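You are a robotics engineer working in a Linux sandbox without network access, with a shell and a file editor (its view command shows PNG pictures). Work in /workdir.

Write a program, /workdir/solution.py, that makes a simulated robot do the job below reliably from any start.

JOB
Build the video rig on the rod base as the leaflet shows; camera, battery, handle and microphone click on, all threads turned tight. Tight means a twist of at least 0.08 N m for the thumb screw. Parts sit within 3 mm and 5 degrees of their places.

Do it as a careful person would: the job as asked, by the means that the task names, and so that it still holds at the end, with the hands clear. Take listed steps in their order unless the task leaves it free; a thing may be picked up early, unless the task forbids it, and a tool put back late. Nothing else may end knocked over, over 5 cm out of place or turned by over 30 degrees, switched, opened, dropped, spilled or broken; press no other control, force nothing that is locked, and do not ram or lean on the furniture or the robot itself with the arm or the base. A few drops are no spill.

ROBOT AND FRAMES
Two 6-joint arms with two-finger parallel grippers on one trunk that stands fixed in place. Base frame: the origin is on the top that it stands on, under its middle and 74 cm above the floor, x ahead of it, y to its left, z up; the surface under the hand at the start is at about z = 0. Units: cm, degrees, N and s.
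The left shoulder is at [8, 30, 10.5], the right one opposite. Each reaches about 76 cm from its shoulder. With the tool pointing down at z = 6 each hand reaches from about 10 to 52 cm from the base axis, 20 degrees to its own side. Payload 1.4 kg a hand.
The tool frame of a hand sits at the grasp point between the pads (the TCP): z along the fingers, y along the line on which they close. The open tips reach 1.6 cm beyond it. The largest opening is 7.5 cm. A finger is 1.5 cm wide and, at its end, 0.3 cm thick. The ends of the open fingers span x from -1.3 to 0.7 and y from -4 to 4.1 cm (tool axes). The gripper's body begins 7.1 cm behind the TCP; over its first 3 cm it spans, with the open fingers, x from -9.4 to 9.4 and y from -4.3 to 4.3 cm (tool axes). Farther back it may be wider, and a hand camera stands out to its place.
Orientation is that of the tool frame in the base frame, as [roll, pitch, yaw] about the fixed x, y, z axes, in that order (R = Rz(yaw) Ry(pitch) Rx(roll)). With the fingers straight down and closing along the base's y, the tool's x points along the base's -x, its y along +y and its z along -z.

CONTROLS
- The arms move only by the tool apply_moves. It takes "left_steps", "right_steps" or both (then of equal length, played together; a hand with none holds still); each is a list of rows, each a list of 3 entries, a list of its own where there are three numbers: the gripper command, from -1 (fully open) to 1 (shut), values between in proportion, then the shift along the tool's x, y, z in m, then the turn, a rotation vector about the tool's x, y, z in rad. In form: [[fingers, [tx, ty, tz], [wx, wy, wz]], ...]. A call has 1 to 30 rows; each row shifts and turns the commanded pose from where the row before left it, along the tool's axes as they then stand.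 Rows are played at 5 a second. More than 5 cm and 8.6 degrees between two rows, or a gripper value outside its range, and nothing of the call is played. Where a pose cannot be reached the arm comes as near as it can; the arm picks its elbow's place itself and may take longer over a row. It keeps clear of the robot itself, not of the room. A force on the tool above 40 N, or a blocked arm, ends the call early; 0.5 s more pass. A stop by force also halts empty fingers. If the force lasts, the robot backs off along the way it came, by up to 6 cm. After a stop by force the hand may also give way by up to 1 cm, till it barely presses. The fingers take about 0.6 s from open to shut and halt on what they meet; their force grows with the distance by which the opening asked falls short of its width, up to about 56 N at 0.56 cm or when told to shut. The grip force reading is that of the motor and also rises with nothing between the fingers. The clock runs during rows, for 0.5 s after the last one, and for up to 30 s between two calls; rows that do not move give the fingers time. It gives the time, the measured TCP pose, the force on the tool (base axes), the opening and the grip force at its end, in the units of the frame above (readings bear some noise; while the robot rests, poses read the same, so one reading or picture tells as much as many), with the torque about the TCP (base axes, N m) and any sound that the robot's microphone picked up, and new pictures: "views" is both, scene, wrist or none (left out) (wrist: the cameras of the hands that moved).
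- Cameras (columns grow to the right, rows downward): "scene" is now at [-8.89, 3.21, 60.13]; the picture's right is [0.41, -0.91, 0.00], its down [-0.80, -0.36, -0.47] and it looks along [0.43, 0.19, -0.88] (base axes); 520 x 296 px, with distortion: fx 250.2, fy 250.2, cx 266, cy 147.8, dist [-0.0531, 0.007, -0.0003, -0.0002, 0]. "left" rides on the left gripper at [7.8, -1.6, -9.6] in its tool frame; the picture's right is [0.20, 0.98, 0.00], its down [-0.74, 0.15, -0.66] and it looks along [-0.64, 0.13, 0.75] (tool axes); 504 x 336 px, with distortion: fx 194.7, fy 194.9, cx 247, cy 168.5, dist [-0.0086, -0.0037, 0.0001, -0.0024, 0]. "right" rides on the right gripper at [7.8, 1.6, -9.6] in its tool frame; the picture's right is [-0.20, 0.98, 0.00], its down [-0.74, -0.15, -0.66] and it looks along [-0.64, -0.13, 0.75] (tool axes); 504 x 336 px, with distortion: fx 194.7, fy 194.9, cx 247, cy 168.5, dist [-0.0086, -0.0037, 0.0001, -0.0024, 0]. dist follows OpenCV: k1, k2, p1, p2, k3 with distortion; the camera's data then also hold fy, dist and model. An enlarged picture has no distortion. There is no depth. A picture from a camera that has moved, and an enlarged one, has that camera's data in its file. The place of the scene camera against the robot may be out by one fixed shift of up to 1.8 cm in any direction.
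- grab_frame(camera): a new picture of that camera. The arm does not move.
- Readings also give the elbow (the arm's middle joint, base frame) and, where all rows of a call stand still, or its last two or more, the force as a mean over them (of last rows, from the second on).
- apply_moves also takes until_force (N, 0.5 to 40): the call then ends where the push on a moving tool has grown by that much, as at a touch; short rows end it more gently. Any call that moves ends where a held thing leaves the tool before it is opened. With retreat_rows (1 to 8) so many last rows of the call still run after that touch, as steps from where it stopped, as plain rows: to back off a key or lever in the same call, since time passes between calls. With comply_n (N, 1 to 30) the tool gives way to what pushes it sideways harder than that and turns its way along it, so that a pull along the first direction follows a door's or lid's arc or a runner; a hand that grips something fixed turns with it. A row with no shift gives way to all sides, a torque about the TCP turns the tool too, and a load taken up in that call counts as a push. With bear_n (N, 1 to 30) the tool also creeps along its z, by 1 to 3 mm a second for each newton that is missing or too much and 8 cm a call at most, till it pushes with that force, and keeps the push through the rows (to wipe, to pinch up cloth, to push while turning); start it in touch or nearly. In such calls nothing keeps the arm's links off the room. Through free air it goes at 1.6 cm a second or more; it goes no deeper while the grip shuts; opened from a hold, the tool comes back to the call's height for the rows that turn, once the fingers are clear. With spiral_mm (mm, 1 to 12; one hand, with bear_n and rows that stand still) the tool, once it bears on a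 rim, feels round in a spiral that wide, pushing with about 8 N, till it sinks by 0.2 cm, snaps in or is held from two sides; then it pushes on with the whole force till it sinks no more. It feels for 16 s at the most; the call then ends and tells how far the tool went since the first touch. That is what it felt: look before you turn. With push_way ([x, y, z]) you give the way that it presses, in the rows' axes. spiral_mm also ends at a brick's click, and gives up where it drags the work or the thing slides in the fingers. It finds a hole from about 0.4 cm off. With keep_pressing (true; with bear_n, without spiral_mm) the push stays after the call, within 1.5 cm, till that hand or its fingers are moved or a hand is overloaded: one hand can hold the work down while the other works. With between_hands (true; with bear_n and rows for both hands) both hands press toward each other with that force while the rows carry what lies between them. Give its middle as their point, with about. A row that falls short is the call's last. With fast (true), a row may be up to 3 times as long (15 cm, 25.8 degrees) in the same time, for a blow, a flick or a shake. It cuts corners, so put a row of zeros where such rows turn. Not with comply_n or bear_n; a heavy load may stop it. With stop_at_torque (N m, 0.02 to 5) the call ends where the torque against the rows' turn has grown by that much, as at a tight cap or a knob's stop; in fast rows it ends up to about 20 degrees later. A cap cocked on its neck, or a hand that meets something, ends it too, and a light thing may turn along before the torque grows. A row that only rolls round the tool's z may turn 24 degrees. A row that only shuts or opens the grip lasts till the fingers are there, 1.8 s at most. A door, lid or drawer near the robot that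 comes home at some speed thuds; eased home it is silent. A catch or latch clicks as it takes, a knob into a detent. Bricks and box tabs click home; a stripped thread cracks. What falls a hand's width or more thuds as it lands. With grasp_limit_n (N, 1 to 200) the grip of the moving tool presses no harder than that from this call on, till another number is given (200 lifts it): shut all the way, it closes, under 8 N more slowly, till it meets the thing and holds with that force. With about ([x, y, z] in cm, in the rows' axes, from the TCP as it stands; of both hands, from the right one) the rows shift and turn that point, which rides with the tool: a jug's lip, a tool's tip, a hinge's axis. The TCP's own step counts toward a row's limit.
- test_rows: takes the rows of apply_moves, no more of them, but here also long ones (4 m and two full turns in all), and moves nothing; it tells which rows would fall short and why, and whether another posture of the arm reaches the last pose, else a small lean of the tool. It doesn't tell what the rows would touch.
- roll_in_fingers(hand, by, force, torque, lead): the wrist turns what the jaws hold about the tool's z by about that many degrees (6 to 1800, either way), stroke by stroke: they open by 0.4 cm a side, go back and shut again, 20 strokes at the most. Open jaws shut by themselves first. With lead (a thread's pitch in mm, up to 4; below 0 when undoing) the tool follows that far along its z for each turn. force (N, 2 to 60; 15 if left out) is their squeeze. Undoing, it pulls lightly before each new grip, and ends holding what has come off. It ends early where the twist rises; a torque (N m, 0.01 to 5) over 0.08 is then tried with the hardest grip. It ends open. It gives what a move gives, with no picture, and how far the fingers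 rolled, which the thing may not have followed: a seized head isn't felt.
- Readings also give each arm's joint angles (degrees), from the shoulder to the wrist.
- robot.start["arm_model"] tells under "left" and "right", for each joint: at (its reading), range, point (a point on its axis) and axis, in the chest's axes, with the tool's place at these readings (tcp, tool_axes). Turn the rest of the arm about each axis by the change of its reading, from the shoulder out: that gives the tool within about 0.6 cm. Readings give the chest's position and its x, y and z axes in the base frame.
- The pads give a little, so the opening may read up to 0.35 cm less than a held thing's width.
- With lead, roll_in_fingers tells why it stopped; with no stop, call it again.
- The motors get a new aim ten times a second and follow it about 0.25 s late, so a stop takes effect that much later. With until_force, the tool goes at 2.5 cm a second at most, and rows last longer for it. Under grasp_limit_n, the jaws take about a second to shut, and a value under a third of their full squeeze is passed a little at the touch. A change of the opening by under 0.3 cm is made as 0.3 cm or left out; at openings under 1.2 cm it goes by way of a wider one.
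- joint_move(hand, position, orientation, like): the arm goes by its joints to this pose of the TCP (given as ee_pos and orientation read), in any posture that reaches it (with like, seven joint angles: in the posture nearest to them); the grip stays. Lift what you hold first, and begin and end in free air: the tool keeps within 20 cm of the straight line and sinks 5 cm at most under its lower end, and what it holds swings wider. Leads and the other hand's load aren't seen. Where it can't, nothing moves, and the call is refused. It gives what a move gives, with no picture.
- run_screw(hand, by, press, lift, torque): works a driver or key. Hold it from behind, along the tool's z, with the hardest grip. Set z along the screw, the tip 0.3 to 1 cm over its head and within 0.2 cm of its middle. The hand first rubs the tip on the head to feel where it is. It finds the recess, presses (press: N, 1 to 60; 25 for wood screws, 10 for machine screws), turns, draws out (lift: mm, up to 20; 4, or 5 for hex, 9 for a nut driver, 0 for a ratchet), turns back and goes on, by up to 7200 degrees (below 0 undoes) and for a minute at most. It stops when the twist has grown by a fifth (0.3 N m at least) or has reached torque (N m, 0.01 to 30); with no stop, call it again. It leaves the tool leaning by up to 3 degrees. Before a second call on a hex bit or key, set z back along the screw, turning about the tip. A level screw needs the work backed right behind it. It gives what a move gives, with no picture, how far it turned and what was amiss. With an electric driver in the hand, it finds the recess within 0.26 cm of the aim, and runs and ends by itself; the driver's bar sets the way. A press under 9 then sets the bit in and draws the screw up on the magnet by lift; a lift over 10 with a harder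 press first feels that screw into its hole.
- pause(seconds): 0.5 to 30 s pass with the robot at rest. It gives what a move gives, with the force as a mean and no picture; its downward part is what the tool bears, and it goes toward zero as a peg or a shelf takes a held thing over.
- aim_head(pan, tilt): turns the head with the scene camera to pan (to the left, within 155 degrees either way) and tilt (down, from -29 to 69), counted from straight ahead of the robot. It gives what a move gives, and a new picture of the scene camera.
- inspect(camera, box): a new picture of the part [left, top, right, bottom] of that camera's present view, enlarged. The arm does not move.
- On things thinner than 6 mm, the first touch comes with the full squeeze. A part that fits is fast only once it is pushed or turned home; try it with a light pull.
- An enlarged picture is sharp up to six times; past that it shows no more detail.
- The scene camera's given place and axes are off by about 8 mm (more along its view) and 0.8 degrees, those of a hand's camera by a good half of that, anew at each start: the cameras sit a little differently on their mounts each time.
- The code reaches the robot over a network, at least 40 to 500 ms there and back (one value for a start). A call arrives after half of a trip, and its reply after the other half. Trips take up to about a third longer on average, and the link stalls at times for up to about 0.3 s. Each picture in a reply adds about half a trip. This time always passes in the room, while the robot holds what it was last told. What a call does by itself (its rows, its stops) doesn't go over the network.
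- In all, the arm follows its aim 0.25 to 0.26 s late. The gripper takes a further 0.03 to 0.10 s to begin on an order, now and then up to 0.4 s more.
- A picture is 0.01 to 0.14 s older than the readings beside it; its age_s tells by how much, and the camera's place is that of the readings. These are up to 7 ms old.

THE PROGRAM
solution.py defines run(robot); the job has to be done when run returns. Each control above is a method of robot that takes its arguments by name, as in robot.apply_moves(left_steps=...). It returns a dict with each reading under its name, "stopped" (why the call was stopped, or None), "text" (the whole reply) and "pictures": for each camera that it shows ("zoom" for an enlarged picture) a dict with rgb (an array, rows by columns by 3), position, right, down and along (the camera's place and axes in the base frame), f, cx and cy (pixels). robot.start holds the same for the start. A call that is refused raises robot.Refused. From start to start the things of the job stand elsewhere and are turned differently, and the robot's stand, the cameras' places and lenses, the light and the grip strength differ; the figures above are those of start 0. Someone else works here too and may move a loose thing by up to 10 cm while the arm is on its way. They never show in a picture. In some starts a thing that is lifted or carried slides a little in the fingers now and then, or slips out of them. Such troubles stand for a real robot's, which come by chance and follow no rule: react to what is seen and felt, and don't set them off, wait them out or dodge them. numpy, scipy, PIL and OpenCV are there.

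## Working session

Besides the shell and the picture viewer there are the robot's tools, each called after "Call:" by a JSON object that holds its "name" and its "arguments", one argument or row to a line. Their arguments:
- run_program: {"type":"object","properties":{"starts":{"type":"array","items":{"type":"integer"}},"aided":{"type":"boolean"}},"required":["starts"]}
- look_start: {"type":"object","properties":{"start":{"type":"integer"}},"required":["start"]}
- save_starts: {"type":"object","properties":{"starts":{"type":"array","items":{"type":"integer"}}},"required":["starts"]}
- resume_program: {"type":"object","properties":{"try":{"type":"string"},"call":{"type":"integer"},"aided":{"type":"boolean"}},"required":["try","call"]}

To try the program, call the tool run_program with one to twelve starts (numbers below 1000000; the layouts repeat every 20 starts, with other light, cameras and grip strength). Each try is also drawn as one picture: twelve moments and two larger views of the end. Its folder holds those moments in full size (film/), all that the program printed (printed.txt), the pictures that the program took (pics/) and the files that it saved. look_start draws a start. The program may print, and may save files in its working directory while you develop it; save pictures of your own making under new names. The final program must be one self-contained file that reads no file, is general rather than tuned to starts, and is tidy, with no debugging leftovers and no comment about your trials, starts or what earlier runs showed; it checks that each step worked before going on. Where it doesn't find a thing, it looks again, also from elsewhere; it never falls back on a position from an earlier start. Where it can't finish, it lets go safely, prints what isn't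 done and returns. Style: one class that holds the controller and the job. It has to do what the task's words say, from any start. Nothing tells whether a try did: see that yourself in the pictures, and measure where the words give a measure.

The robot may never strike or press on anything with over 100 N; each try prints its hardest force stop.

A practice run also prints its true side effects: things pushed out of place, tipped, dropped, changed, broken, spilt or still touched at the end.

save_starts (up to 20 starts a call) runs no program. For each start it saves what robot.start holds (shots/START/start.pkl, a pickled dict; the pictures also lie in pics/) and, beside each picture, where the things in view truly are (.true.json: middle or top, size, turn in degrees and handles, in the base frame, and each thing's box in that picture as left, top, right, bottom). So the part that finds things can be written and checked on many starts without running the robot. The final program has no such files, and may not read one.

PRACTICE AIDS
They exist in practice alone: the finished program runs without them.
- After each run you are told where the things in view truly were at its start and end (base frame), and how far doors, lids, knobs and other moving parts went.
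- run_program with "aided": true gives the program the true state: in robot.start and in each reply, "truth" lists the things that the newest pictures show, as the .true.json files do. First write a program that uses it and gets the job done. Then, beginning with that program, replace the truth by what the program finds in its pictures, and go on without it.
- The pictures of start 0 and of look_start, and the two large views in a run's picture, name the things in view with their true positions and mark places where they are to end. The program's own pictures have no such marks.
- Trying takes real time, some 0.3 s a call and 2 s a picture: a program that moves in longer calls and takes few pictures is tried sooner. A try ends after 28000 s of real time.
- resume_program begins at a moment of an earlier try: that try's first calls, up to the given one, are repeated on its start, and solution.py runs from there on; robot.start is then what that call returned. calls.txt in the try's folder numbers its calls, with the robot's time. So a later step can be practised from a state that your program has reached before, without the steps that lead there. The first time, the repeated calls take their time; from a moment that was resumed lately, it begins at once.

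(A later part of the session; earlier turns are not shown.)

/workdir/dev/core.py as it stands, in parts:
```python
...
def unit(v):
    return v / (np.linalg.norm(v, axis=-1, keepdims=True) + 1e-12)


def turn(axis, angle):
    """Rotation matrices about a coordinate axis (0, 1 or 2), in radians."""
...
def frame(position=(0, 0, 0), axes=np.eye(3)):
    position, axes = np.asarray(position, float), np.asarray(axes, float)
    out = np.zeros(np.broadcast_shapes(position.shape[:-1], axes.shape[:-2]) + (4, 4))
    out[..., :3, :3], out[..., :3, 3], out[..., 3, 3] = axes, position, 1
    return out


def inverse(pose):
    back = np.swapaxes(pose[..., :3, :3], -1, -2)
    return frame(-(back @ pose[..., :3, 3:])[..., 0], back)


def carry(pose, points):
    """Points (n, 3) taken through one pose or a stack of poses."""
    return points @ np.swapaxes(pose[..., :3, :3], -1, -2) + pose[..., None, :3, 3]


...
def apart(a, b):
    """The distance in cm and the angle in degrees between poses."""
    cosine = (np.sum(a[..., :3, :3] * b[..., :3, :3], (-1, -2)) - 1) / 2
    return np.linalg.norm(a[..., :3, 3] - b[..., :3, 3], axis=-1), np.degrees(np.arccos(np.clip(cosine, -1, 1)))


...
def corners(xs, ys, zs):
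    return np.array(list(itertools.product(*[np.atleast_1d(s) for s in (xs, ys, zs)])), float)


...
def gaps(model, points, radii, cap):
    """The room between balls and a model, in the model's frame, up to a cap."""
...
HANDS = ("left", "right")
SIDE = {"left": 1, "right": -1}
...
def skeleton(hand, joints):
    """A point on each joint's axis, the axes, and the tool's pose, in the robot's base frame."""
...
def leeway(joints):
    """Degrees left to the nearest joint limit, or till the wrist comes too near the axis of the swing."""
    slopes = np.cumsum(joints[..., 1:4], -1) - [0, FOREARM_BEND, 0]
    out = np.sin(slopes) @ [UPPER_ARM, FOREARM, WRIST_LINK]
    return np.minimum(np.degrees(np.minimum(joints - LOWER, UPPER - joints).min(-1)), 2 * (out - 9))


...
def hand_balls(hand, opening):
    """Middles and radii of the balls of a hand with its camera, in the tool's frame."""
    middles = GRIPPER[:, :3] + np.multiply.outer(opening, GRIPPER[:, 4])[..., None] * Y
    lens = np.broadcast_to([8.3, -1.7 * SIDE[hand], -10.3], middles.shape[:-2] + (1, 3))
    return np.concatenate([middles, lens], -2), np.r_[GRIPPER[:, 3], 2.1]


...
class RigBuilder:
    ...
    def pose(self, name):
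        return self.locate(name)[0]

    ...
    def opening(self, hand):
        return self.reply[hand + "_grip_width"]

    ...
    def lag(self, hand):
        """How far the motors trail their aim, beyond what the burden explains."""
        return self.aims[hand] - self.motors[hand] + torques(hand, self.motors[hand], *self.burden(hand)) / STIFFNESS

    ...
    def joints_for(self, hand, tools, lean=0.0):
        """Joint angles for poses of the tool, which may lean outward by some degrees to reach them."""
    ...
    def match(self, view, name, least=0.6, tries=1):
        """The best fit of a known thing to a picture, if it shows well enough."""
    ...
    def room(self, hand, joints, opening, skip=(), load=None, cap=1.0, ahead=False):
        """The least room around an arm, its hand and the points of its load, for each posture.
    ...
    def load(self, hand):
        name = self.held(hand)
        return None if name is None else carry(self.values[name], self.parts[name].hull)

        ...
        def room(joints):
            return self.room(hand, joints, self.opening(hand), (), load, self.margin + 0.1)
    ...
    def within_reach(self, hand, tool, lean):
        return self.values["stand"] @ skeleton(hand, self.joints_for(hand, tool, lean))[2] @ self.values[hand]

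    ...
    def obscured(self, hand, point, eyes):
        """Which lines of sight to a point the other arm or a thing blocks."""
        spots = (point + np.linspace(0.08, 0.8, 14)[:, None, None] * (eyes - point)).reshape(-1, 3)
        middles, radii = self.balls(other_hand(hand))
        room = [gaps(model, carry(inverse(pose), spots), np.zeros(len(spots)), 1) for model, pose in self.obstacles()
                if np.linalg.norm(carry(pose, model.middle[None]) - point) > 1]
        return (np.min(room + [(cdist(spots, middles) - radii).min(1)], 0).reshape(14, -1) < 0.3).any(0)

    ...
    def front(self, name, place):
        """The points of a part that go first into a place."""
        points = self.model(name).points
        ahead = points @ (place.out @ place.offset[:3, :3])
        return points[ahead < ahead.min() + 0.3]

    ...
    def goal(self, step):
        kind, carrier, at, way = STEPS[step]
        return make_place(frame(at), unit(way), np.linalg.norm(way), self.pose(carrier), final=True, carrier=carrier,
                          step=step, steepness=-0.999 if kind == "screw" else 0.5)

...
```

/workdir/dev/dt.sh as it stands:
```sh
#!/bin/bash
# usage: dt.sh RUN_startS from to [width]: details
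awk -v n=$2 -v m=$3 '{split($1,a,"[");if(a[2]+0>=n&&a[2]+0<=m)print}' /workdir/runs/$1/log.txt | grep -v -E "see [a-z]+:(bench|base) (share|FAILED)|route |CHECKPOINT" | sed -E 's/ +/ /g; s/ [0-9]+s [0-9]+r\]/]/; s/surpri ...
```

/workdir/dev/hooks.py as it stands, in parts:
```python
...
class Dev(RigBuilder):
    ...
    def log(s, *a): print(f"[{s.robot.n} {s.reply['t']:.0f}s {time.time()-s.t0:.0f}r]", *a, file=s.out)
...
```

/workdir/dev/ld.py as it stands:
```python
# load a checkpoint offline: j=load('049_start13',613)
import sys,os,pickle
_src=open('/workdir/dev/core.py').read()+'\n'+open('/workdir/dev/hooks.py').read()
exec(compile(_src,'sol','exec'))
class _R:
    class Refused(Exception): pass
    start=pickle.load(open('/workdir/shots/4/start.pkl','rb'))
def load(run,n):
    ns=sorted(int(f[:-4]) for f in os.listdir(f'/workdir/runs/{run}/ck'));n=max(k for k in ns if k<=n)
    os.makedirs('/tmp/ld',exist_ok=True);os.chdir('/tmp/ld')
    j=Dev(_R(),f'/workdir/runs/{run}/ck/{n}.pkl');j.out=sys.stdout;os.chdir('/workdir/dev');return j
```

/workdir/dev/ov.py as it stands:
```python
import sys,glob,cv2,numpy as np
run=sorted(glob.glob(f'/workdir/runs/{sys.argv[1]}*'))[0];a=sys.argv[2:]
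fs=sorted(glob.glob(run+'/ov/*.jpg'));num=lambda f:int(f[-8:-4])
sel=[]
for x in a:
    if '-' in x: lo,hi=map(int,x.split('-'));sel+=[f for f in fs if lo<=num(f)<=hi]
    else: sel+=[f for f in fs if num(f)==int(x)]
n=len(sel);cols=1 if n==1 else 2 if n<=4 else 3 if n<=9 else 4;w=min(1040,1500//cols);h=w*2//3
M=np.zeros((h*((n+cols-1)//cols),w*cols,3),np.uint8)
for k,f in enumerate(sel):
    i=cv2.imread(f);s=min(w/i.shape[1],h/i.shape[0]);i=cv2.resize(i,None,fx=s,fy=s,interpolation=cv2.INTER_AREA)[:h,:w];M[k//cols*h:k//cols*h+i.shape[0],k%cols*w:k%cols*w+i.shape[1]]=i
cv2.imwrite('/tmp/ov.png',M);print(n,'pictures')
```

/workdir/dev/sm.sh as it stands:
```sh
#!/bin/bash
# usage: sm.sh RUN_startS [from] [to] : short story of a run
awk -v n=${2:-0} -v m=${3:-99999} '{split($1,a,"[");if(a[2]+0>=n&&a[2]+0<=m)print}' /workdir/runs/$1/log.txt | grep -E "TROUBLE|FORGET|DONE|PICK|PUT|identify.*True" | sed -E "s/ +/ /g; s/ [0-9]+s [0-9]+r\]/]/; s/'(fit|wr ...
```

```bash
cd /workdir/dev; python3 - <<'EOF'
import pickle,numpy as np
np.set_printoptions(suppress=True,linewidth=170,precision=2)
for run,ns in (('049_start16',(1092,1093,1094)),('049_start10',range(927,937))):
    L=pickle.load(open(f'/workdir/runs/{run}/calls.pkl','rb'))
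    for n,name,k,r in L:
        if n in ns and name=='apply_moves':
            print(run,n,name,{a:(len(b) if isinstance(b,list) else b) for a,b in k.items()},r.get('stopped'),r.get('left_joint angles'),r.get('right_joint angles'),r['right_ee_pos'])
            print('   ',[l for l in r['text'].split('\n') if not l.startswith(('t:', 'left_', 'right_', 'chest', 'head', 'left joints', 'right joints'))])
            for a,b in k.items():
                if a.endswith('_steps'): print('   sum',np.sum([x[1] for x in b],0)*100,np.degrees(np.sum([x[2] for x in b],0)),'max',np.degrees(np.abs([x[2] for x in b]).max(0)))
EOF
./dt.sh 049_start10 924 937 200 | grep -v "see \|settle"
```

```text
049_start16 1092 apply_moves {'right_steps': 6} None [-121.0, 24.7, 0.0, 64.3, 56.2, 89.9, 2.0] [50.7, 16.9, 0.0, 70.1, 60.1, 66.2, -33.7] [30.11, 6.58, 21.21]
    ['stops so far: 3']
   sum [2.1  0.47 1.1 ] [-2.21  5.86  1.92] max [0.74 1.96 0.66]
049_start16 1093 apply_moves {'right_steps': 6} None [-121.0, 24.7, 0.0, 64.3, 56.2, 89.9, 2.0] [50.7, 17.0, 0.0, 70.2, 60.1, 66.3, -33.6] [30.1, 6.53, 21.12]
    ['stops so far: 3']
   sum [1.99 0.45 1.06] [-2.24  5.9   1.77] max [0.75 1.97 0.61]
049_start16 1094 apply_moves {'right_steps': 8} None [-121.0, 24.7, 0.0, 64.3, 56.2, 89.9, 2.0] [47.6, -6.2, 0.0, 86.7, 21.0, 56.3, -27.9] [29.72, 7.17, 38.46]
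    ['stops so far: 3']
   sum [-15.25  -2.87  -8.96] [ 14.7  -39.28 -14.93] max [2.17 5.73 2.54]
049_start10 927 apply_moves {'right_steps': 1} None [37.2, -0.9, 0.0, 82.6, 41.8, 61.2, -93.5] [19.6, 1.6, 0.0, 103.1, 5.3, 23.4, 13.1] [37.29, -2.21, 27.97]
    []
   sum [0 0 0] [0. 0. 0.] max [0. 0. 0.]
049_start10 928 apply_moves {'left_steps': 1, 'grasp_limit_n': 200} None [37.2, -0.9, 0.0, 82.6, 41.8, 61.2, -93.4] [19.6, 1.6, 0.0, 103.1, 5.3, 23.4, 13.1] [37.29, -2.2, 27.98]
    []
   sum [0 0 0] [0. 0. 0.] max [0. 0. 0.]
049_start10 932 apply_moves {'left_steps': 8, 'right_steps': 8} None [36.3, -1.2, 0.0, 82.1, 43.3, 62.8, -93.6] [22.3, 1.7, 0.0, 103.0, 3.4, 24.7, 15.2] [36.43, -0.65, 28.36]
    []
   sum [ 2.9  -1.34 -1.66] [ 2.67  8.35 -1.87] max [0.35 1.14 0.27]
   sum [-0.14  2.49  1.36] [-3.58  0.81 -0.11] max [0.54 0.17 0.03]
049_start10 933 apply_moves {'right_steps': 1} None [36.3, -1.2, 0.0, 82.1, 43.3, 62.8, -93.6] [22.3, 1.6, 0.0, 103.0, 3.3, 24.6, 15.2] [36.43, -0.66, 28.36]
    []
   sum [0 0 0] [0. 0. 0.] max [0. 0. 0.]
049_start10 934 apply_moves {'right_steps': 5} None [35.9, -1.5, 0.0, 82.0, 44.5, 63.4, -93.5] [23.8, 1.7, 0.0, 103.1, 2.5, 27.1, 16.3] [36.37, 0.22, 28.27]
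    []
   sum [-0.03  1.1   1.46] [-1.27  0.27 -0.12] max [0.35 0.1  0.03]
049_start10 935 apply_moves {'right_steps': 9} None [36.7, -1.5, 0.0, 82.0, 42.0, 59.7, -93.5] [19.5, -0.3, 0.0, 102.7, 7.8, 19.5, 11.4] [35.53, -2.6, 29.31]
    []
   sum [-0.22 -0.03 -4.26] [ 0.36  0.1  -0.45] max [0.18 0.13 0.2 ]
049_start10 936 apply_moves {'right_steps': 27} None [37.0, -1.5, 0.0, 82.1, 41.4, 60.4, -93.5] [-47.2, 12.5, 0.0, 81.3, 33.0, 49.0, 4.4] [45.25, -55.97, 25.35]
    []
   sum [-11.79 -46.98 -32.87] [ 87.59 -27.75  27.25] max [5.15 1.54 2.18]
[926] play right 1 {'grasp_limit_n': 200} lag [-1.44 1.27 0.35 0.21 3.36 -2.29] F [-1.6, -11.3, 0.0] w 0.0 []
[927] play right 1 {} lag [-2.89 1.07 0.18 1.07 0.85 -2.45] F [-2.1, -5.6, -0.8] w 7.41 []
[927] TROUBLE the fingers did not close on the hood ['fit', 'fit', 'fetch', 'bring', 'hand_over', 'pick', 'pick', 'seize']
[927] RECOVER True
[928] play left 1 {'grasp_limit_n': 200} lag [-1.64 0.77 -0.02 -3.88 6.97 -0.59] F [-0.1, 5.7, -1.4] w 1.27 []
[933] play right 1 {} lag [-2.55 0.02 0.03 2.01 -1.24 -2.13] F [1.5, -3.3, -1.2] w 7.43 []
[935] resync right None [3.36 0.23 0.61 -5.32 0.53 3.34]
[935] PLAN hood 0.7s 60>lH r22:2.7
[936] resync right None [1.2 1.82 -2.59 0.15 -1.81 0.4]
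[936] TROUBLE IN RECOVER row 1 steps farther than a row can; nothing moved
[936] PLAN hood 0.3s 60>lH r22:2.7
```

```bash
cd /workdir/dev; ./dt.sh 049_start18 165 262 130 | grep -v "resync\|see scene\|play " | head -70
```

```text
[165] see left:rod 1 share 0.81 n 87 sur 12.2 moved 0.07cm 0.1deg colour 0.76
[165] PLAN rod 1 2.9s 7>l16:0.5
[165] PUT rod 1 left near rod [-2.99 10.47 2.99 -0. 0. -0.]
[170] see left:rod 1 share 0.79 n 77 sur 3.6 moved 0.52cm 3.6deg colour 0.72
[172] settle in 2 [-0.1 0.02 -0.15] 0.18
[175] see left:rod 1 share 0.78 n 78 sur 3.1 moved 0.12cm 0.9deg colour 0.69
[179] settle in 4 [0.02 0.05 -0.07] 0.08
[180] advance to 4.85 got 5.30 lag [0.03 0.31 -0.13 -1.1 0.54 0.24] F [0.8, 0.4, 1.2] side [-0.11 -0.01 0.32] [1.01 -0.13 0.12]
[184] see left:rod 1 share 0.79 n 77 sur 5.4 moved 0.10cm 1.7deg colour 0.69
[188] settle in 3 [-0.04 -0.01 -0.03] 0.05
[189] advance to 4.85 got 5.40 lag [-0.11 0.18 -0.09 -1.11 0.5 0.16] F [-0.3, 1.2, 1.0] side [0.02 -0.02 0.27] [1.09 -0.03 0.3]
[193] see left:rod 1 share 0.81 n 74 sur 5.1 moved 0.07cm 1.3deg colour 0.69
[194] ACROSS rod 1
[195] settle in 1 [0.02 -0.01 -0.] 0.02
[196] advance to 4.85 got 5.34 lag [-0.11 0.21 -0.17 -0.92 0.19 -0.02] F [0.6, -0.5, 0.5] side [-0.01 -0.01 0.21] [0.89 0.23 0.18]
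[200] see left:rod 1 share 0.79 n 76 sur 7.1 moved 0.02cm 0.3deg colour 0.67
[205] settle in 4 [0.01 -0.02 0.09] 0.09
[206] advance to 4.85 got 5.38 lag [-0.15 0.35 -0.43 -0.65 0.3 -0.1] F [0.4, 1.7, -0.3] side [0.05 -0.01 0.07] [0.82 0.09 0.16]
[210] see left:rod 1 share 0.81 n 75 sur 4.6 moved 0.02cm 0.3deg colour 0.68
[216] settle in 5 [-0.05 0.01 -0.11] 0.13
[217] advance to 4.85 got 5.33 lag [0.03 0.36 -0.54 -0.74 0.4 0.03] F [0.6, -0.2, 0.0] side [-0.26 -0.01 0.27] [0.98 0.03 -0.08]
[221] see left:rod 1 share 0.83 n 76 sur 4.1 moved 0.01cm 0.2deg colour 0.70
[222] ACROSS rod 1
[223] settle in 1 [-0.04 0.04 0.] 0.06
[224] advance to 4.85 got 5.33 lag [0.02 0.31 -0.23 -1.12 0.26 -0.1] F [-0.7, 2.8, -0.5] side [-0.06 -0.01 0.36] [1.07 0.25 -0.16]
[228] see left:rod 1 share 0.81 n 73 sur 3.3 moved 0.01cm 0.4deg colour 0.70
[234] settle in 5 [0.03 -0.06 0.11] 0.13
[235] advance to 4.85 got 5.36 lag [-0.07 -0. 0.08 -1.28 0.32 0.01] F [-0.7, 0.4, 0.5] side [-0.22 -0.02 0.14] [1.2 0.23 0.1]
[239] see left:rod 1 share 0.80 n 77 sur 4.5 moved 0.05cm 0.4deg colour 0.68
[245] settle in 5 [-0.06 0.04 0.05] 0.09
[246] advance to 4.85 got 5.34 lag [-0.15 0.25 -0.31 -0.65 0.25 -0.04] F [0.3, 0.7, -0.4] side [0.07 -0.01 0.38] [0.75 0.1 0.23]
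[250] see left:rod 1 share 0.81 n 75 sur 2.8 moved 0.01cm 0.3deg colour 0.69
[254] settle in 3 [0. -0.05 0.04] 0.07
[255] advance to 4.85 got 5.30 lag [-0.07 0.29 -0.29 -0.71 0.36 -0.12] F [-0.5, 0.1, 0.6] side [0.18 -0.01 0.12] [0.83 0.04 0.]
[259] see left:rod 1 share 0.83 n 75 sur 3.0 moved 0.04cm 0.1deg colour 0.68
[260] TROUBLE the rod 1 did not go in ['fit', 'fit', 'fetch', 'bring', 'put', 'put', 'enter']
[260] RECOVER False
```

```bash
cd /workdir/dev; grep -n -i "refus" ../runs/049_start10/calls.txt | cut -c1-400 | head -3; ./dt.sh 049_start18 151 196 130 | grep  "see " | head -30; python3 ov.py 049_start18 153-193
```

```text
[155] see left:rod 1 share 0.83 n 148 sur 2.6 moved 0.20cm 0.4deg colour 0.76
[157] see left:rod 1 share 0.81 n 150 sur 1.5 moved 0.08cm 0.2deg colour 0.75
[165] see left:rod 1 share 0.81 n 87 sur 12.2 moved 0.07cm 0.1deg colour 0.76
[165] see scene:rod 1 share 0.77 n 60 sur 6.1 moved 0.06cm 0.2deg colour 0.72
[170] see left:rod 1 share 0.79 n 77 sur 3.6 moved 0.52cm 3.6deg colour 0.72
[170] see scene:rod 1 share 0.92 n 45 sur 15.0 moved 0.53cm 3.6deg colour 0.50
[175] see left:rod 1 share 0.78 n 78 sur 3.1 moved 0.12cm 0.9deg colour 0.69
[175] see scene:rod 1 share 0.89 n 45 sur 2.6 moved 0.12cm 0.9deg colour 0.48
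[184] see left:rod 1 share 0.79 n 77 sur 5.4 moved 0.10cm 1.7deg colour 0.69
[184] see scene:rod 1 share 0.91 n 44 sur 3.6 moved 0.10cm 1.7deg colour 0.53
[193] see left:rod 1 share 0.81 n 74 sur 5.1 moved 0.07cm 1.3deg colour 0.69
[193] see scene:rod 1 share 0.85 n 45 sur 6.7 moved 0.08cm 1.3deg colour 0.52
16 pictures
```

View /tmp/ov.png

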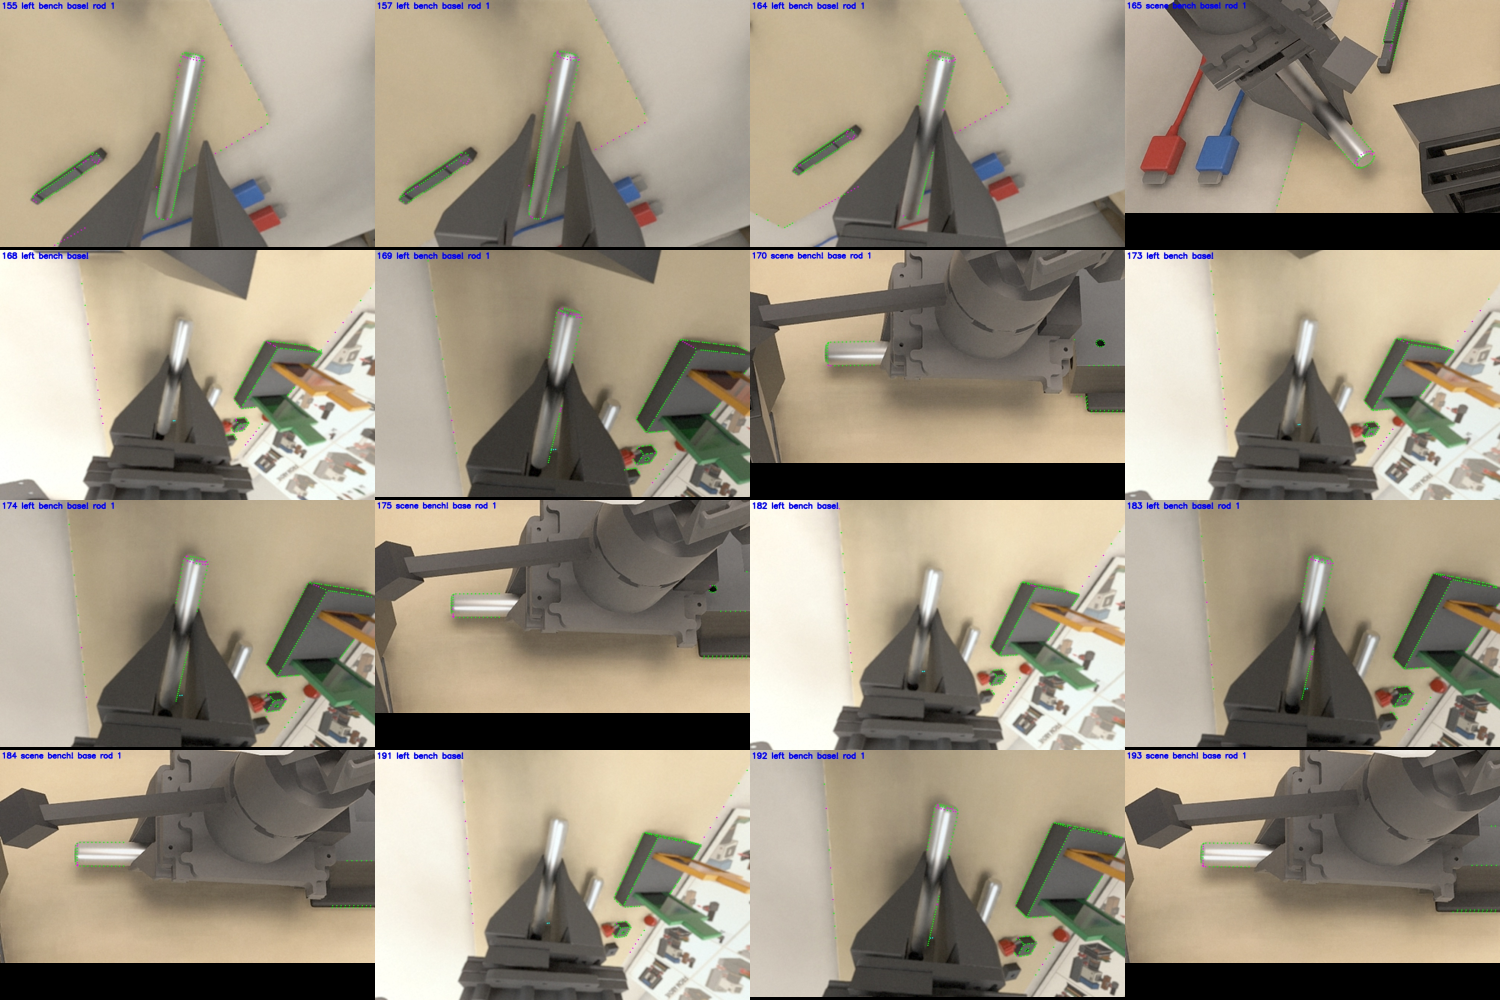

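```bash
cd /workdir/dev; ./dt.sh 049_start18 262 350 150 | grep -v "resync\|settle\|play \|advance" | cut -c1-150 | awk 'NR<8 || /PUT|PLAN|LEFT|TROUBLE|VERIFY|PICK|ACROSS|SLIP/ || NR>24' | head -50; cat > t42.py <<'EOF'
from ld import *
j=load('049_start18',195)
name='rod 1'; place=j.goal('near rod'); hand='right'
point = carry(j.pose(name), j.front(name, place)).mean(0); print(point, np.degrees(j.joints('left')), j.margin)
for reach in (23,28,33):
    yaw, lean, side = np.radians(corners(np.arange(-180, 180, 15), np.arange(-45, 76, 15), (-45, -25, 0, 25, 45))).T
    tools = frame(axes=turn(2, yaw) @ turn(1, np.pi - lean) @ turn(0, side))
    mount = j.values[hand + " camera"]
    gaze = unit(mount[:3, 2] - 0.3 * mount[:3, 1])
    tools[:, :3, 3] = point - tools[:, :3, :3] @ (mount[:3, 3] + reach * gaze)
    joints = j.joints_for(hand, tools); ok=leeway(joints)>3
    r=j.room(hand,joints[ok],j.opening(hand),(),None,5.0); g=(tools[ok,:3,:3]@gaze)
    print(reach,ok.sum(),np.sort(r)[::-1][:8],(r>2).sum(), g[r>2][:5], j.obscured(hand,point,point-reach*g[r>2]).mean() if (r>2).any() else '')
EOF
python3 t42.py
```

```text
[264] see left:rod 1 share 0.85 n 76 sur 1.9 moved 0.03cm 1.0deg colour 0.70
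[264] see scene:rod 1 share 0.90 n 40 sur 5.9 moved 0.05cm 1.0deg colour 0.52
[268] PLAN rod 1 2.3s 21>l47:0.9
[268] PUT rod 1 left near rod [-2.95 10.41 2.97 -0. 0. -0.]
[272] see left:rod 1 share 0.85 n 74 sur 1.8 moved 0.12cm 2.3deg colour 0.59
[272] see scene:rod 1 FAILED n 0
[276] see left:rod 1 share 0.77 n 73 sur 1.2 moved 0.06cm 0.4deg colour 0.55
[293] ACROSS rod 1
[299] see right:rod 1 share 1.02 n 74 sur 2.9 moved 0.72cm 8.7deg colour 0.57 SLIP
[299] see left:rod 1 share 0.80 n 81 sur 5.2 moved 0.71cm 8.7deg colour 0.56 SLIP
[299] see scene:rod 1 FAILED n 0 SLIP
[311] PLAN rod 1 10.2s 45>lT14 l41:25.2
[311] PUT rod 1 left None [16. 37.5 2.7 -0.39 0.71 0.5]
[329] see left:rod 1 FAILED n 83 SLIP
[329] see scene:rod 1 share 0.89 n 129 sur 5.4 moved 0.49cm 12.6deg colour 0.68 SLIP
[329] LEFT rod 1 [15.54 37.35 2.34 -0.39 0.67 0.27] off [0.61 12.61] [([46.3, 19.6, 1.6], 127.0, 22), ([33.0, -7.5, 3.0], -90.0, 18)]
[329] PLAN rod 1 2.2s 46>l41:2.7
[329] PICK rod 1 left w 1.5 grasp [-0.52 2.1 0.9] [0.43 -0.5 -0.75]
[332] see left:rod 1 FAILED n 122
[332] TROUBLE the rod 1 is not where it was ['fit', 'fit', 'fetch', 'bring', 'pick', 'pick', 'seize']
[332] RECOVER True
[338] see left:rod 1 share 0.76 n 135 sur 19.0 moved 0.87cm 10.6deg colour 0.71
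[338] see scene:rod 1 FAILED n 79
[339] see left:rod 1 share 0.76 n 138 sur 11.4 moved 0.10cm 0.8deg colour 0.69
[339] VERIFY rod 1 True [16.15 37.96 2.01 -0.44 0.69 0.46] [([46.3, 19.6, 1.6], 127.0, 22), ([33.0, -7.5, 3.0], -90.0, 18)]
[344] see scene:rod 1 share 0.95 n 127 sur 6.7 moved 0.57cm 8.5deg colour 0.56 SLIP
[344] PLAN rod 1 2.4s 34>l16:4.0
[344] PICK rod 1 left w 1.5 grasp [-0.26 -2.87 0.96] [0.26 -0.13 -0.96]
[348] see left:rod 1 share 0.93 n 132 sur 15.1 moved 0.60cm 15.6deg colour 0.65 SLIP
[348] TROUBLE out of the left arm's reach ['fit', 'fit', 'fetch', 'bring', 'pick', 'pick', 'seize', 'slide', 'line']
[348] RECOVER False
[-2.94  9.33  2.99] [-63.74  37.93  79.81  69.44 -18.83  23.08] 1.5
23 204 [1.84 1.72 1.71 1.67 1.4  1.18 1.14 1.13] 0 [] 
28 110 [3.46 3.41 3.02 2.75 2.57 2.1  1.94 1.83] 6 [[-0.23  0.67 -0.7 ]
 [ 0.41  0.48 -0.78]
 [ 0.17  0.93 -0.33]
 [ 0.32  0.88 -0.36]
 [ 0.08  0.93 -0.36]] 1.0
33 12 [2.89 2.61 1.78 1.72 1.52 1.19 1.12 1.09] 2 [[ 0.61  0.32 -0.73]
 [ 0.1   0.74 -0.66]] 1.0
```

```bash
cd /workdir/dev; sed -n 930,942p ../runs/049_start10/calls.txt | cut -c1-160; ./dt.sh 049_start10 936 940 200 | head; awk '$1=="[936"' ../runs/049_start10/log.txt | cut -c1-200; cat > t42.py <<'EOF'
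from ld import *
j=load('049_start10',936)
for h in HANDS: print(h,np.degrees(j.lag(h)),np.degrees(j.joints(h)),np.degrees(j.aims[h]))
EOF
python3 t42.py
```

```text
930 2605.0 s inspect
931 2605.3 s inspect
932 2609.3 s apply_moves
933 2610.2 s apply_moves
934 2612.0 s apply_moves
935 2614.5 s apply_moves
936 2622.1 s apply_moves
937 2629.5 s apply_moves
938 2632.5 s apply_moves
939 2632.9 s inspect
940 2633.2 s inspect
941 2635.9 s apply_moves
942 2641.5 s apply_moves
[936] resync right None [1.2 1.82 -2.59 0.15 -1.81 0.4]
[936] TROUBLE IN RECOVER row 1 steps farther than a row can; nothing moved
[936] PLAN hood 0.3s 60>lH r22:2.7
[940] see left:hood share 0.82 n 318 sur 0.5 moved 0.04cm 0.1deg colour 0.63
[940] see scene:hood FAILED n 400
[940] PICK hood right w 6.34 grasp [0.04 3.17 9.99] [-0.38 0. -0.92]
[936 2622s 3407r]   resync right None [ 1.2   1.82 -2.59  0.15 -1.81  0.4 ]
[936 2622s 3408r] TROUBLE IN RECOVER row 1 steps farther than a row can; nothing moved
[936 2622s 3408r] PLAN hood 0.3s 60>lH r22:2.7
[936 2622s 3408r]   route right 2 nodes 0.1s to [-120.   25.   65.   55.    0.    0.]
left [-0.09  0.57  0.51  0.42 -0.81 -0.09] [-36.71  -0.66  82.51  43.79  30.61  94.94] [-37.09  -1.09  82.37  41.08  28.83  93.58]
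right [-0.28  0.25 -0.25  0.22  0.2  -0.15] [-47.07  13.55  81.8   35.91 -40.89   2.02] [-47.48  12.76  81.01  33.24 -40.81   4.26]
```

```bash
cd /workdir/dev; awk '$1=="[359"' ../runs/049_start13/log.txt | grep route | cut -c1-200; cat > t42.py <<'EOF'
from ld import *
j=load('049_start13',359)
h='left'; print(np.degrees(j.joints(h)),np.degrees(j.motors[h]),'offsets',np.degrees(j.values[h+' arm']))
import glob
for run in sorted(glob.glob('/workdir/runs/049_start*')):
    j=load(run.split('/')[-1],9999); print(run[-8:],*[np.degrees(j.values[h+' arm']).round(1) for h in HANDS])
EOF
python3 t42.py; grep -h "out of reach" ../runs/047_start*/log.txt | sed -E 's/.*(row [0-9]+ \(row.*)/\1/' | cut -c1-130
```

```text
[359 809s 1085r]   route left 3 nodes 0.3s to [ -31.   16.   94.   70.   -0. -103.]
[-36.2   40.05  62.54  78.11   0.32 101.73] [-33.14  39.61  62.52  84.16   0.51 102.98] offsets [-2.93 -0.13 -0.25 -5.99 -0.2  -1.25]
9_start1 [ 1.4  0.5 -0.   0.7  3.2  0.1] [ 0.3  0.6 -0.8  0.6 -0.3 -3.8]
_start10 [0.2 0.5 0.1 1.8 1.1 1.5] [-0.   0.6  0.2  2.4 -0.  -2.4]
_start12 [ 0.9 -0.1 -0.2  0.8  1.2 -1.5] [-0.5 -0.3 -0.3  0.5 -1.9  0.8]
_start13 [-2.9 -0.1 -0.1 -6.1 -0.2 -1.3] [-3.   0.2 -0.1  1.1 -1.  -4.2]
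_start14 [-1.2 -0.1  0.5 -2.2 -0.  -0.7] [-1.7  0.4  0.5  0.7 -1.9 -1.7]
_start15 [-1.6  0.4 -0.4  0.6  0.6 -1.8] [-1.2  0.2  1.   3.4  1.2 -3.6]
_start16 [-0.6  0.   0.1 -1.8 -0.1  2. ] [-0.7  0.2 -0.1 -0.2 -0.3  1.4]
_start17 [-1.2  0.4 -0.2  0.5 -0.1 -2.6] [-0.9  0.4  0.2  2.9  1.4  0.7]
_start18 [-0.9 -0.1 -0.3 -3.3 -1.7 -1. ] [ 0.3  0.2 -0.3 -2.9  1.3 -1.5]
_start19 [-0.9  0.  -0.1  0.1 -2.2  0.2] [ 0.4  0.2 -0.1  0.2  0.8 -1.6]
9_start3 [ 0.5  0.4 -0.1  2.2 -0.3  1.7] [ 0.5  0.1 -0.   0.6 -0.6 -0. ]
9_start7 [ 0.2 -0.  -0.   1.  -0.2  1.2] [-0.7  0.  -0.   0.6 -2.2  1.8]
row 1 (row 1: the arm would meet the robot's body; short by 0.4 cm and 2.0 degrees)"]
row 1 (row 1: the arm would meet the robot's body; short by 0.6 cm and 1.0 degrees)"]
row 1 (row 1: the arm would meet the robot's body; short by 0.5 cm and 1.0 degrees)"]
row 1 (row 1: the arm would meet the robot's body; short by 0.5 cm and 1.0 degrees)"]
row 1 (row 1: the arm would meet the robot's body; short by 0.5 cm and 1.0 degrees)"]
row 23 (row 23: the arm would meet the other arm; short by 0.8 cm and 0.0 degrees)']
row 1 (row 1: the arm would meet the robot's body; short by 0.8 cm and 1.0 degrees)"]
row 1 (row 1: the arm would meet the robot's body; short by 0.7 cm and 1.0 degrees)"]
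row 1 (row 1: the arm would meet the robot's body; short by 0.7 cm and 1.0 degrees)"]
row 1 (row 1: the arm would meet the robot's body; short by 0.8 cm and 1.0 degrees)"]
row 3 (row 3: the arm would meet the other arm; short by 0.4 cm and 0.0 degrees)']
row 2 (row 2: the arm would meet the other arm; short by 1.3 cm and 1.0 degrees)', 'the left upper arm leant on something, up to 1
row 2 (row 2: the arm would meet the other arm; short by 0.6 cm and 0.0 degrees)', 'the left upper arm leant on something, up to 2
```

```bash
cd /workdir/dev; ./sm.sh 049_start13 370 | grep -v DONE | head -40; grep -n "TROUBLE" ../runs/049_start{1,3,7,12,14,15,16,17,19}/log.txt | sed -E "s/ +/ /g; s/ [0-9]+s [0-9]+r\]/]/; s/'(fit|wrapped|fetch|bring)', //g; s/.*049_start//; s/.log.txt:[0-9]+//; s/the commanded pose is now the measured one//" | cut -c1-150 | head -50
```

```text
[371] PUT scr 1 left far scr
[446] PICK scr 2 right w 0.46
[462] PICK scr 2 left w 1.9
[480] PUT scr 2 left near scr
[558] PICK lens support left w 1.8
[573] PUT lens support left lens support
[606] PICK camera right w 4.8
[613] TROUBLE a move was stopped: stopped in row 6 (right hand): the force on the tool passed its limit at 46 N (the readings are from after the stop)
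[624] PICK camera right w 4.8
[640] PICK camera left w 5.6
[658] PUT camera left camera
[700] PICK hood left w 6.34
[713] PUT hood left hood
[743] PICK green filter left w 0.6
[757] PUT green filter left green filter
[788] PICK orange filter left w 0.6
[803] PUT orange filter left orange filter
[848] PICK battery right w 5.2
[867] PICK battery left w 4.0
[884] PUT battery left battery
[932] TROUBLE no way to bring the handle to its place ['fetch']
[944] TROUBLE no way to bring the handle to its place ['fetch']
[956] TROUBLE no way to bring the handle to its place ['fetch']
[968] TROUBLE no way to bring the handle to its place ['fetch']
[980] TROUBLE no way to bring the handle to its place ['fetch']
[992] TROUBLE no way to bring the handle to its place ['fetch']
[1004] TROUBLE no way to bring the handle to its place ['fetch']
[1016] TROUBLE no way to bring the handle to its place ['fetch']
[1028] TROUBLE no way to bring the handle to its place ['fetch']
7:[1073] TROUBLE no way to press on the microphone ['click_on', 'click', 'pressing_pose']
7:[1099] TROUBLE a move was stopped: stopped in row 6 (left hand): the arm was blocked (hand on something outside);  ['click_on', 'click', 'push', 'pu
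7:[1110] TROUBLE the microphone did not click on ['click_on']
7:[1173] TROUBLE a move was stopped: stopped in row 6 (left hand): the arm was blocked (hand on something outside);  ['click_on', 'click', 'push', 'pu
7:[1185] TROUBLE the microphone did not click on ['click_on']
7:[1245] TROUBLE a move was stopped: stopped in row 6 (left hand): the arm was blocked (hand on something outside);  ['click_on', 'click', 'push', 'pu
7:[1274] TROUBLE a move was stopped: stopped in row 6 (left hand): the arm was blocked (hand on something outside);  ['click_on', 'click', 'push', 'pu
7:[1300] TROUBLE a move was stopped: stopped in row 6 (left hand): the arm was blocked (hand on something outside);  ['click_on', 'click', 'push', 'pu
7:[1311] TROUBLE the microphone did not click on ['click_on']
14:[983] TROUBLE the battery is not where it was ['pick', 'pick', 'seize']
14:[1011] TROUBLE a move was stopped: stopped in row 9 (left hand): the held thing left the tool;  ['pick', 'pick', 'slide', 'drive', 'play', 'play']
14:[1036] TROUBLE a move was stopped: stopped in row 9 (left hand): the held thing left the tool;  ['put', 'put', 'present', 'travel', 'glide', 'drive
14:[1149] TROUBLE a move was stopped: stopped in row 7 (right hand): the held thing left the tool;  ['put', 'put', 'present', 'travel', 'glide', 'driv
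14:[1306] TROUBLE no way to press on the microphone ['click_on', 'click', 'pressing_pose']
14:[1318] TROUBLE no way to press on the microphone ['click_on', 'click', 'pressing_pose']
14:[1330] TROUBLE no way to press on the microphone ['click_on', 'click', 'pressing_pose']
14:[1342] TROUBLE no way to press on the microphone ['click_on', 'click', 'pressing_pose']
14:[1354] TROUBLE the microphone did not click on ['click_on']
14:[1406] TROUBLE no way to press on the microphone ['click_on', 'click', 'pressing_pose']
14:[1417] TROUBLE no way to press on the microphone ['click_on', 'click', 'pressing_pose']
14:[1429] TROUBLE no way to press on the microphone ['click_on', 'click', 'pressing_pose']
14:[1442] TROUBLE no way to press on the microphone ['click_on', 'click', 'pressing_pose']
15:[225] TROUBLE a move was stopped: stopped in row 10 (right hand): the held thing left the tool;  ['pick', 'pick', 'slide', 'drive', 'play', 'play']
16:[945] TROUBLE a move was stopped: stopped in row 6 (right hand): the arm was blocked (hand on something outside);  ['click_on', 'click', 'push', 'p
16:[995] TROUBLE a move was stopped: stopped in row 6 (right hand): the arm was blocked (hand on something outside);  ['click_on', 'click', 'push', 'p
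16:[1045] TROUBLE a move was stopped: stopped in row 6 (right hand): the arm was blocked (hand on something outside);  ['click_on', 'click', 'push', '
17:[878] TROUBLE a move was stopped: stopped in row 10 (right hand): the held thing left the tool;  ['pick', 'pick', 'slide', 'drive', 'play', 'play']
17:[1042] TROUBLE a move was stopped: stopped in row 4 (left hand): the force on the tool passed its limit at 54 N (the readings are from after the st
17:[1052] TROUBLE the microphone did not click on ['click_on']
```

```bash
cd /workdir/dev; ./dt.sh 049_start13 606 614 190 | grep -v "see scene"; cat > t42.py <<'EOF'
from ld import *
j=load('049_start13',612)
m=j.move; print(m.grasp, m.which)
kind=j.parts['camera']
def own(grasp,width,aside,back,tilt):
    middles,radii=hand_balls('left',kind.opening(width))
    return gaps(kind.model,carry(grasp@frame((aside,0,-back),turn(1,np.radians(tilt))),middles),radii,2).min()
for back in (0,0.5,1,2,3,4): print(back,[round(own(m.grasp,m.width,a,back,0),2) for a in (-.35,0,.35)])
# along the true path
hand=m.hand
for back in (4,3,2,1,0):
    t=j.within_reach(hand,j.pose('camera')@m.grasp@frame(-back*Z),8); middles,radii=hand_balls(hand,kind.opening(m.width))
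    print(back,apart(t,j.pose('camera')@m.grasp@frame(-back*Z)),gaps(kind.model,carry(inverse(j.pose('camera'))@t,middles),radii,2).min())
EOF
python3 t42.py; python3 ov.py 049_start13 608-612
```

```text
[606] PLAN camera 0.9s 21>rH l15:3.9
[606] PICK camera right w 4.8 grasp [0.84 5.77 3.13] [-0.93 0.26 0.25]
[607] play right 1 {} lag [-0.1 -0.04 0.09 0.17 -0.19 0.05] F [0.3, 0.0, 0.3] w 5.92 []
[610] see right:camera share 0.98 n 327 sur 0.3 moved 0.03cm 0.2deg colour 0.89
[611] resync right None [-0.31 -1.14 -2.2 4.11 0.26 -0.21]
[612] see right:camera share 0.95 n 319 sur 8.2 moved 0.13cm 3.1deg colour 0.89 SLIP
[613] play right 11 {} lag [0. 0. 0. 0. 0. 0.] F [-1.4, -1.1, 6.0] w 5.92 ['stopped in row 6 (right hand): the force on the tool passed its limit at 46 N (the readings are from after the sto
[613] TROUBLE a move was stopped: stopped in row 6 (right hand): the force on the tool passed its limit at 46 N (the readings are from after the stop); the commanded pose is now the measured
[613] RECOVER False
[[-0.25  0.26 -0.93  0.84]
 [-0.97  0.    0.26  5.77]
 [ 0.07  0.97  0.25  3.13]
 [ 0.    0.    0.    1.  ]] 225
0 [np.float64(0.5), np.float64(0.25), np.float64(-0.08)]
0.5 [np.float64(0.46), np.float64(0.17), np.float64(-0.09)]
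1 [np.float64(0.49), np.float64(0.19), np.float64(-0.13)]
2 [np.float64(0.46), np.float64(0.12), np.float64(-0.19)]
3 [np.float64(0.55), np.float64(0.23), np.float64(-0.11)]
4 [np.float64(0.75), np.float64(0.48), np.float64(0.34)]
4 (np.float64(1.7551353237658773e-11), np.float64(8.074369884219366e-05)) 0.48439557120656573
3 (np.float64(1.756160538608408e-11), np.float64(8.074369884219366e-05)) 0.23296883137503585
2 (np.float64(1.7564013811769028e-11), np.float64(8.072564143419815e-05)) 0.12475610940543469
1 (np.float64(1.7561347343344624e-11), np.float64(8.074369884219366e-05)) 0.19482808187652972
0 (np.float64(1.756752701914482e-11), np.float64(8.074369884219366e-05)) 0.24605632781213038
2 pictures
```

```bash
cd /workdir/dev; cat > t43.py <<'EOF'
from core import *
import glob,re,pickle
np.set_printoptions(suppress=True,linewidth=170,precision=1)
out=[]
for run in sorted(glob.glob('/workdir/runs/049_start*')):
    L={n:(k,r) for n,name,k,r in pickle.load(open(run+'/calls.pkl','rb'))}
    for l in open(run+'/log.txt'):
        m=re.match(r'\[(\d+) .*resync (left|right) (.*) \[(.*)\]',l)
        if not m: continue
        n,h=int(m[1]),m[2]; d=np.radians([float(x) for x in m[4].split()]); k,r=L[n]
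        a=np.radians(r[h+'_joint angles'])[[0,1,3,4,5,6]]-[0,0,0,0,np.pi/2,0]; a[[0,4,5]]*=-SIDE[h]
        e=apart(skeleton(h,a)[2],skeleton(h,a-d)[2])
        out.append((e[0],e[1],run[-2:],n,h,m[3],len(k[h+'_steps']),np.linalg.norm(r[h+'_contact_force']),np.degrees(d)))
out.sort(key=lambda o:-o[0]); print(len(out), np.percentile([o[0] for o in out],[50,75,90]))
for o in out[:34]: print(f'{o[0]:.2f}cm {o[1]:.1f}d',*o[2:7],f'F{o[7]:.1f}',o[8])
EOF
python3 t43.py
```

```text
392 [0.4 0.5 0.7]
16.51cm 41.2d 16 1096 right None 8 F2.9 [-12.4 -26.1  34.5 -61.5  -9.3  22.5]
8.27cm 90.7d 13 361 left thumb screw 1 24 F1.0 [  0.6   3.4 -13.9  11.8  -5.2  91.2]
2.24cm 2.9d 10 935 right None 9 F3.1 [ 3.4  0.2  0.6 -5.3  0.5  3.3]
1.94cm 4.5d 10 857 left None 21 F12.0 [ 1.  -1.5 -1.1  3.2 -3.9 -0.8]
1.87cm 4.2d t7 1177 left None 9 F0.7 [-0.   1.9 -0.8  3.  -0.1  0. ]
1.82cm 4.1d t7 1303 left None 9 F0.6 [ 0.   1.9 -0.9  3.2 -0.   0.2]
1.78cm 4.2d 10 862 left None 9 F1.3 [-0.5  1.2  1.9 -3.1  3.8  1.2]
1.61cm 4.6d 16 998 right None 9 F2.2 [ 0.1  1.6 -0.6  3.5  1.3 -0.2]
1.59cm 4.1d 16 1048 right None 9 F0.5 [0.3 1.2 0.2 2.2 1.9 0.1]
1.58cm 4.0d 16 948 right None 9 F1.0 [0.2 1.4 0.1 2.1 1.9 0. ]
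1.53cm 2.8d 10 936 right None 27 F2.8 [ 1.2  1.8 -2.6  0.1 -1.8  0.4]
1.44cm 3.7d t7 1277 left None 9 F1.8 [ 0.   2.1 -1.9  3.7 -0.2  0.2]
1.37cm 2.2d 12 601 left hood 10 F1.7 [ 0.1  0.7 -0.   1.4  0.   0. ]
1.35cm 2.2d 10 991 right None 27 F4.8 [-1.  -0.4 -0.7  1.7  1.7 -0.8]
1.33cm 3.6d 17 1045 left None 9 F1.1 [-0.   1.1  0.1  2.4 -0.9 -0.1]
1.32cm 2.5d 10 919 right None 10 F11.0 [-1.5 -0.1  0.5  0.9  1.  -0.6]
1.28cm 0.8d 13 611 right None 7 F18.6 [-0.3 -1.1 -2.2  4.1  0.3 -0.2]
1.27cm 3.1d t7 1248 left None 9 F0.8 [ 0.1  1.  -0.5  2.5 -0.5 -0.1]
1.25cm 3.2d 19 505 right camera 10 F6.3 [-0.1  0.4  0.5  2.   1.3 -0.6]
1.22cm 2.9d t1 541 right camera 26 F6.3 [ 0.4 -0.2  0.1  4.2  0.2  1.6]
1.13cm 2.6d 10 963 right None 9 F1.7 [-0.3  0.4  0.4 -0.1  2.2 -0.1]
1.04cm 2.9d t7 1102 left None 9 F2.7 [-0.1  1.3 -1.4  2.9 -0.7  0.2]
1.01cm 1.7d 12 541 left None 9 F1.5 [ 0.2 -0.6 -0.5 -0.5  1.2 -0.4]
0.95cm 1.2d 18 462 left None 22 F5.4 [-0.3  0.3  1.5 -0.7  0.4 -0.2]
0.94cm 2.2d t1 561 right None 9 F1.5 [-0.  -0.1 -0.4 -2.4 -0.2 -0.6]
0.93cm 0.8d 15 501 right None 29 F1.1 [-0.4 -1.5  3.5 -1.6 -0.2  0.4]
0.93cm 1.6d 14 763 right hood 10 F2.9 [-0.3  0.   1.2 -0.3 -0.8 -0.5]
0.89cm 2.0d 16 522 right camera 17 F7.2 [ 0.1  0.5 -0.1  1.4  1.6 -1.3]
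0.87cm 2.5d 16 519 right camera 10 F6.3 [ 0.  -0.4  0.2 -2.2  0.  -0.6]
0.84cm 1.0d 10 920 right None 8 F17.2 [-1.2 -0.1  0.   0.3 -0.3 -0. ]
0.81cm 1.1d t7 1178 left None 21 F2.5 [-0.  -0.3 -1.   0.3 -0.3  0.2]
0.81cm 0.9d 14 1189 right None 30 F1.3 [-0.4  0.3  1.1 -0.7 -0.6 -0.2]
0.79cm 0.9d 19 549 left None 9 F2.8 [ 0.4 -0.2 -1.4  0.7 -0.3  0.1]
0.77cm 1.6d 14 782 right None 9 F1.3 [-0.1 -0.1 -0.3 -1.2 -0.6  0.1]
```

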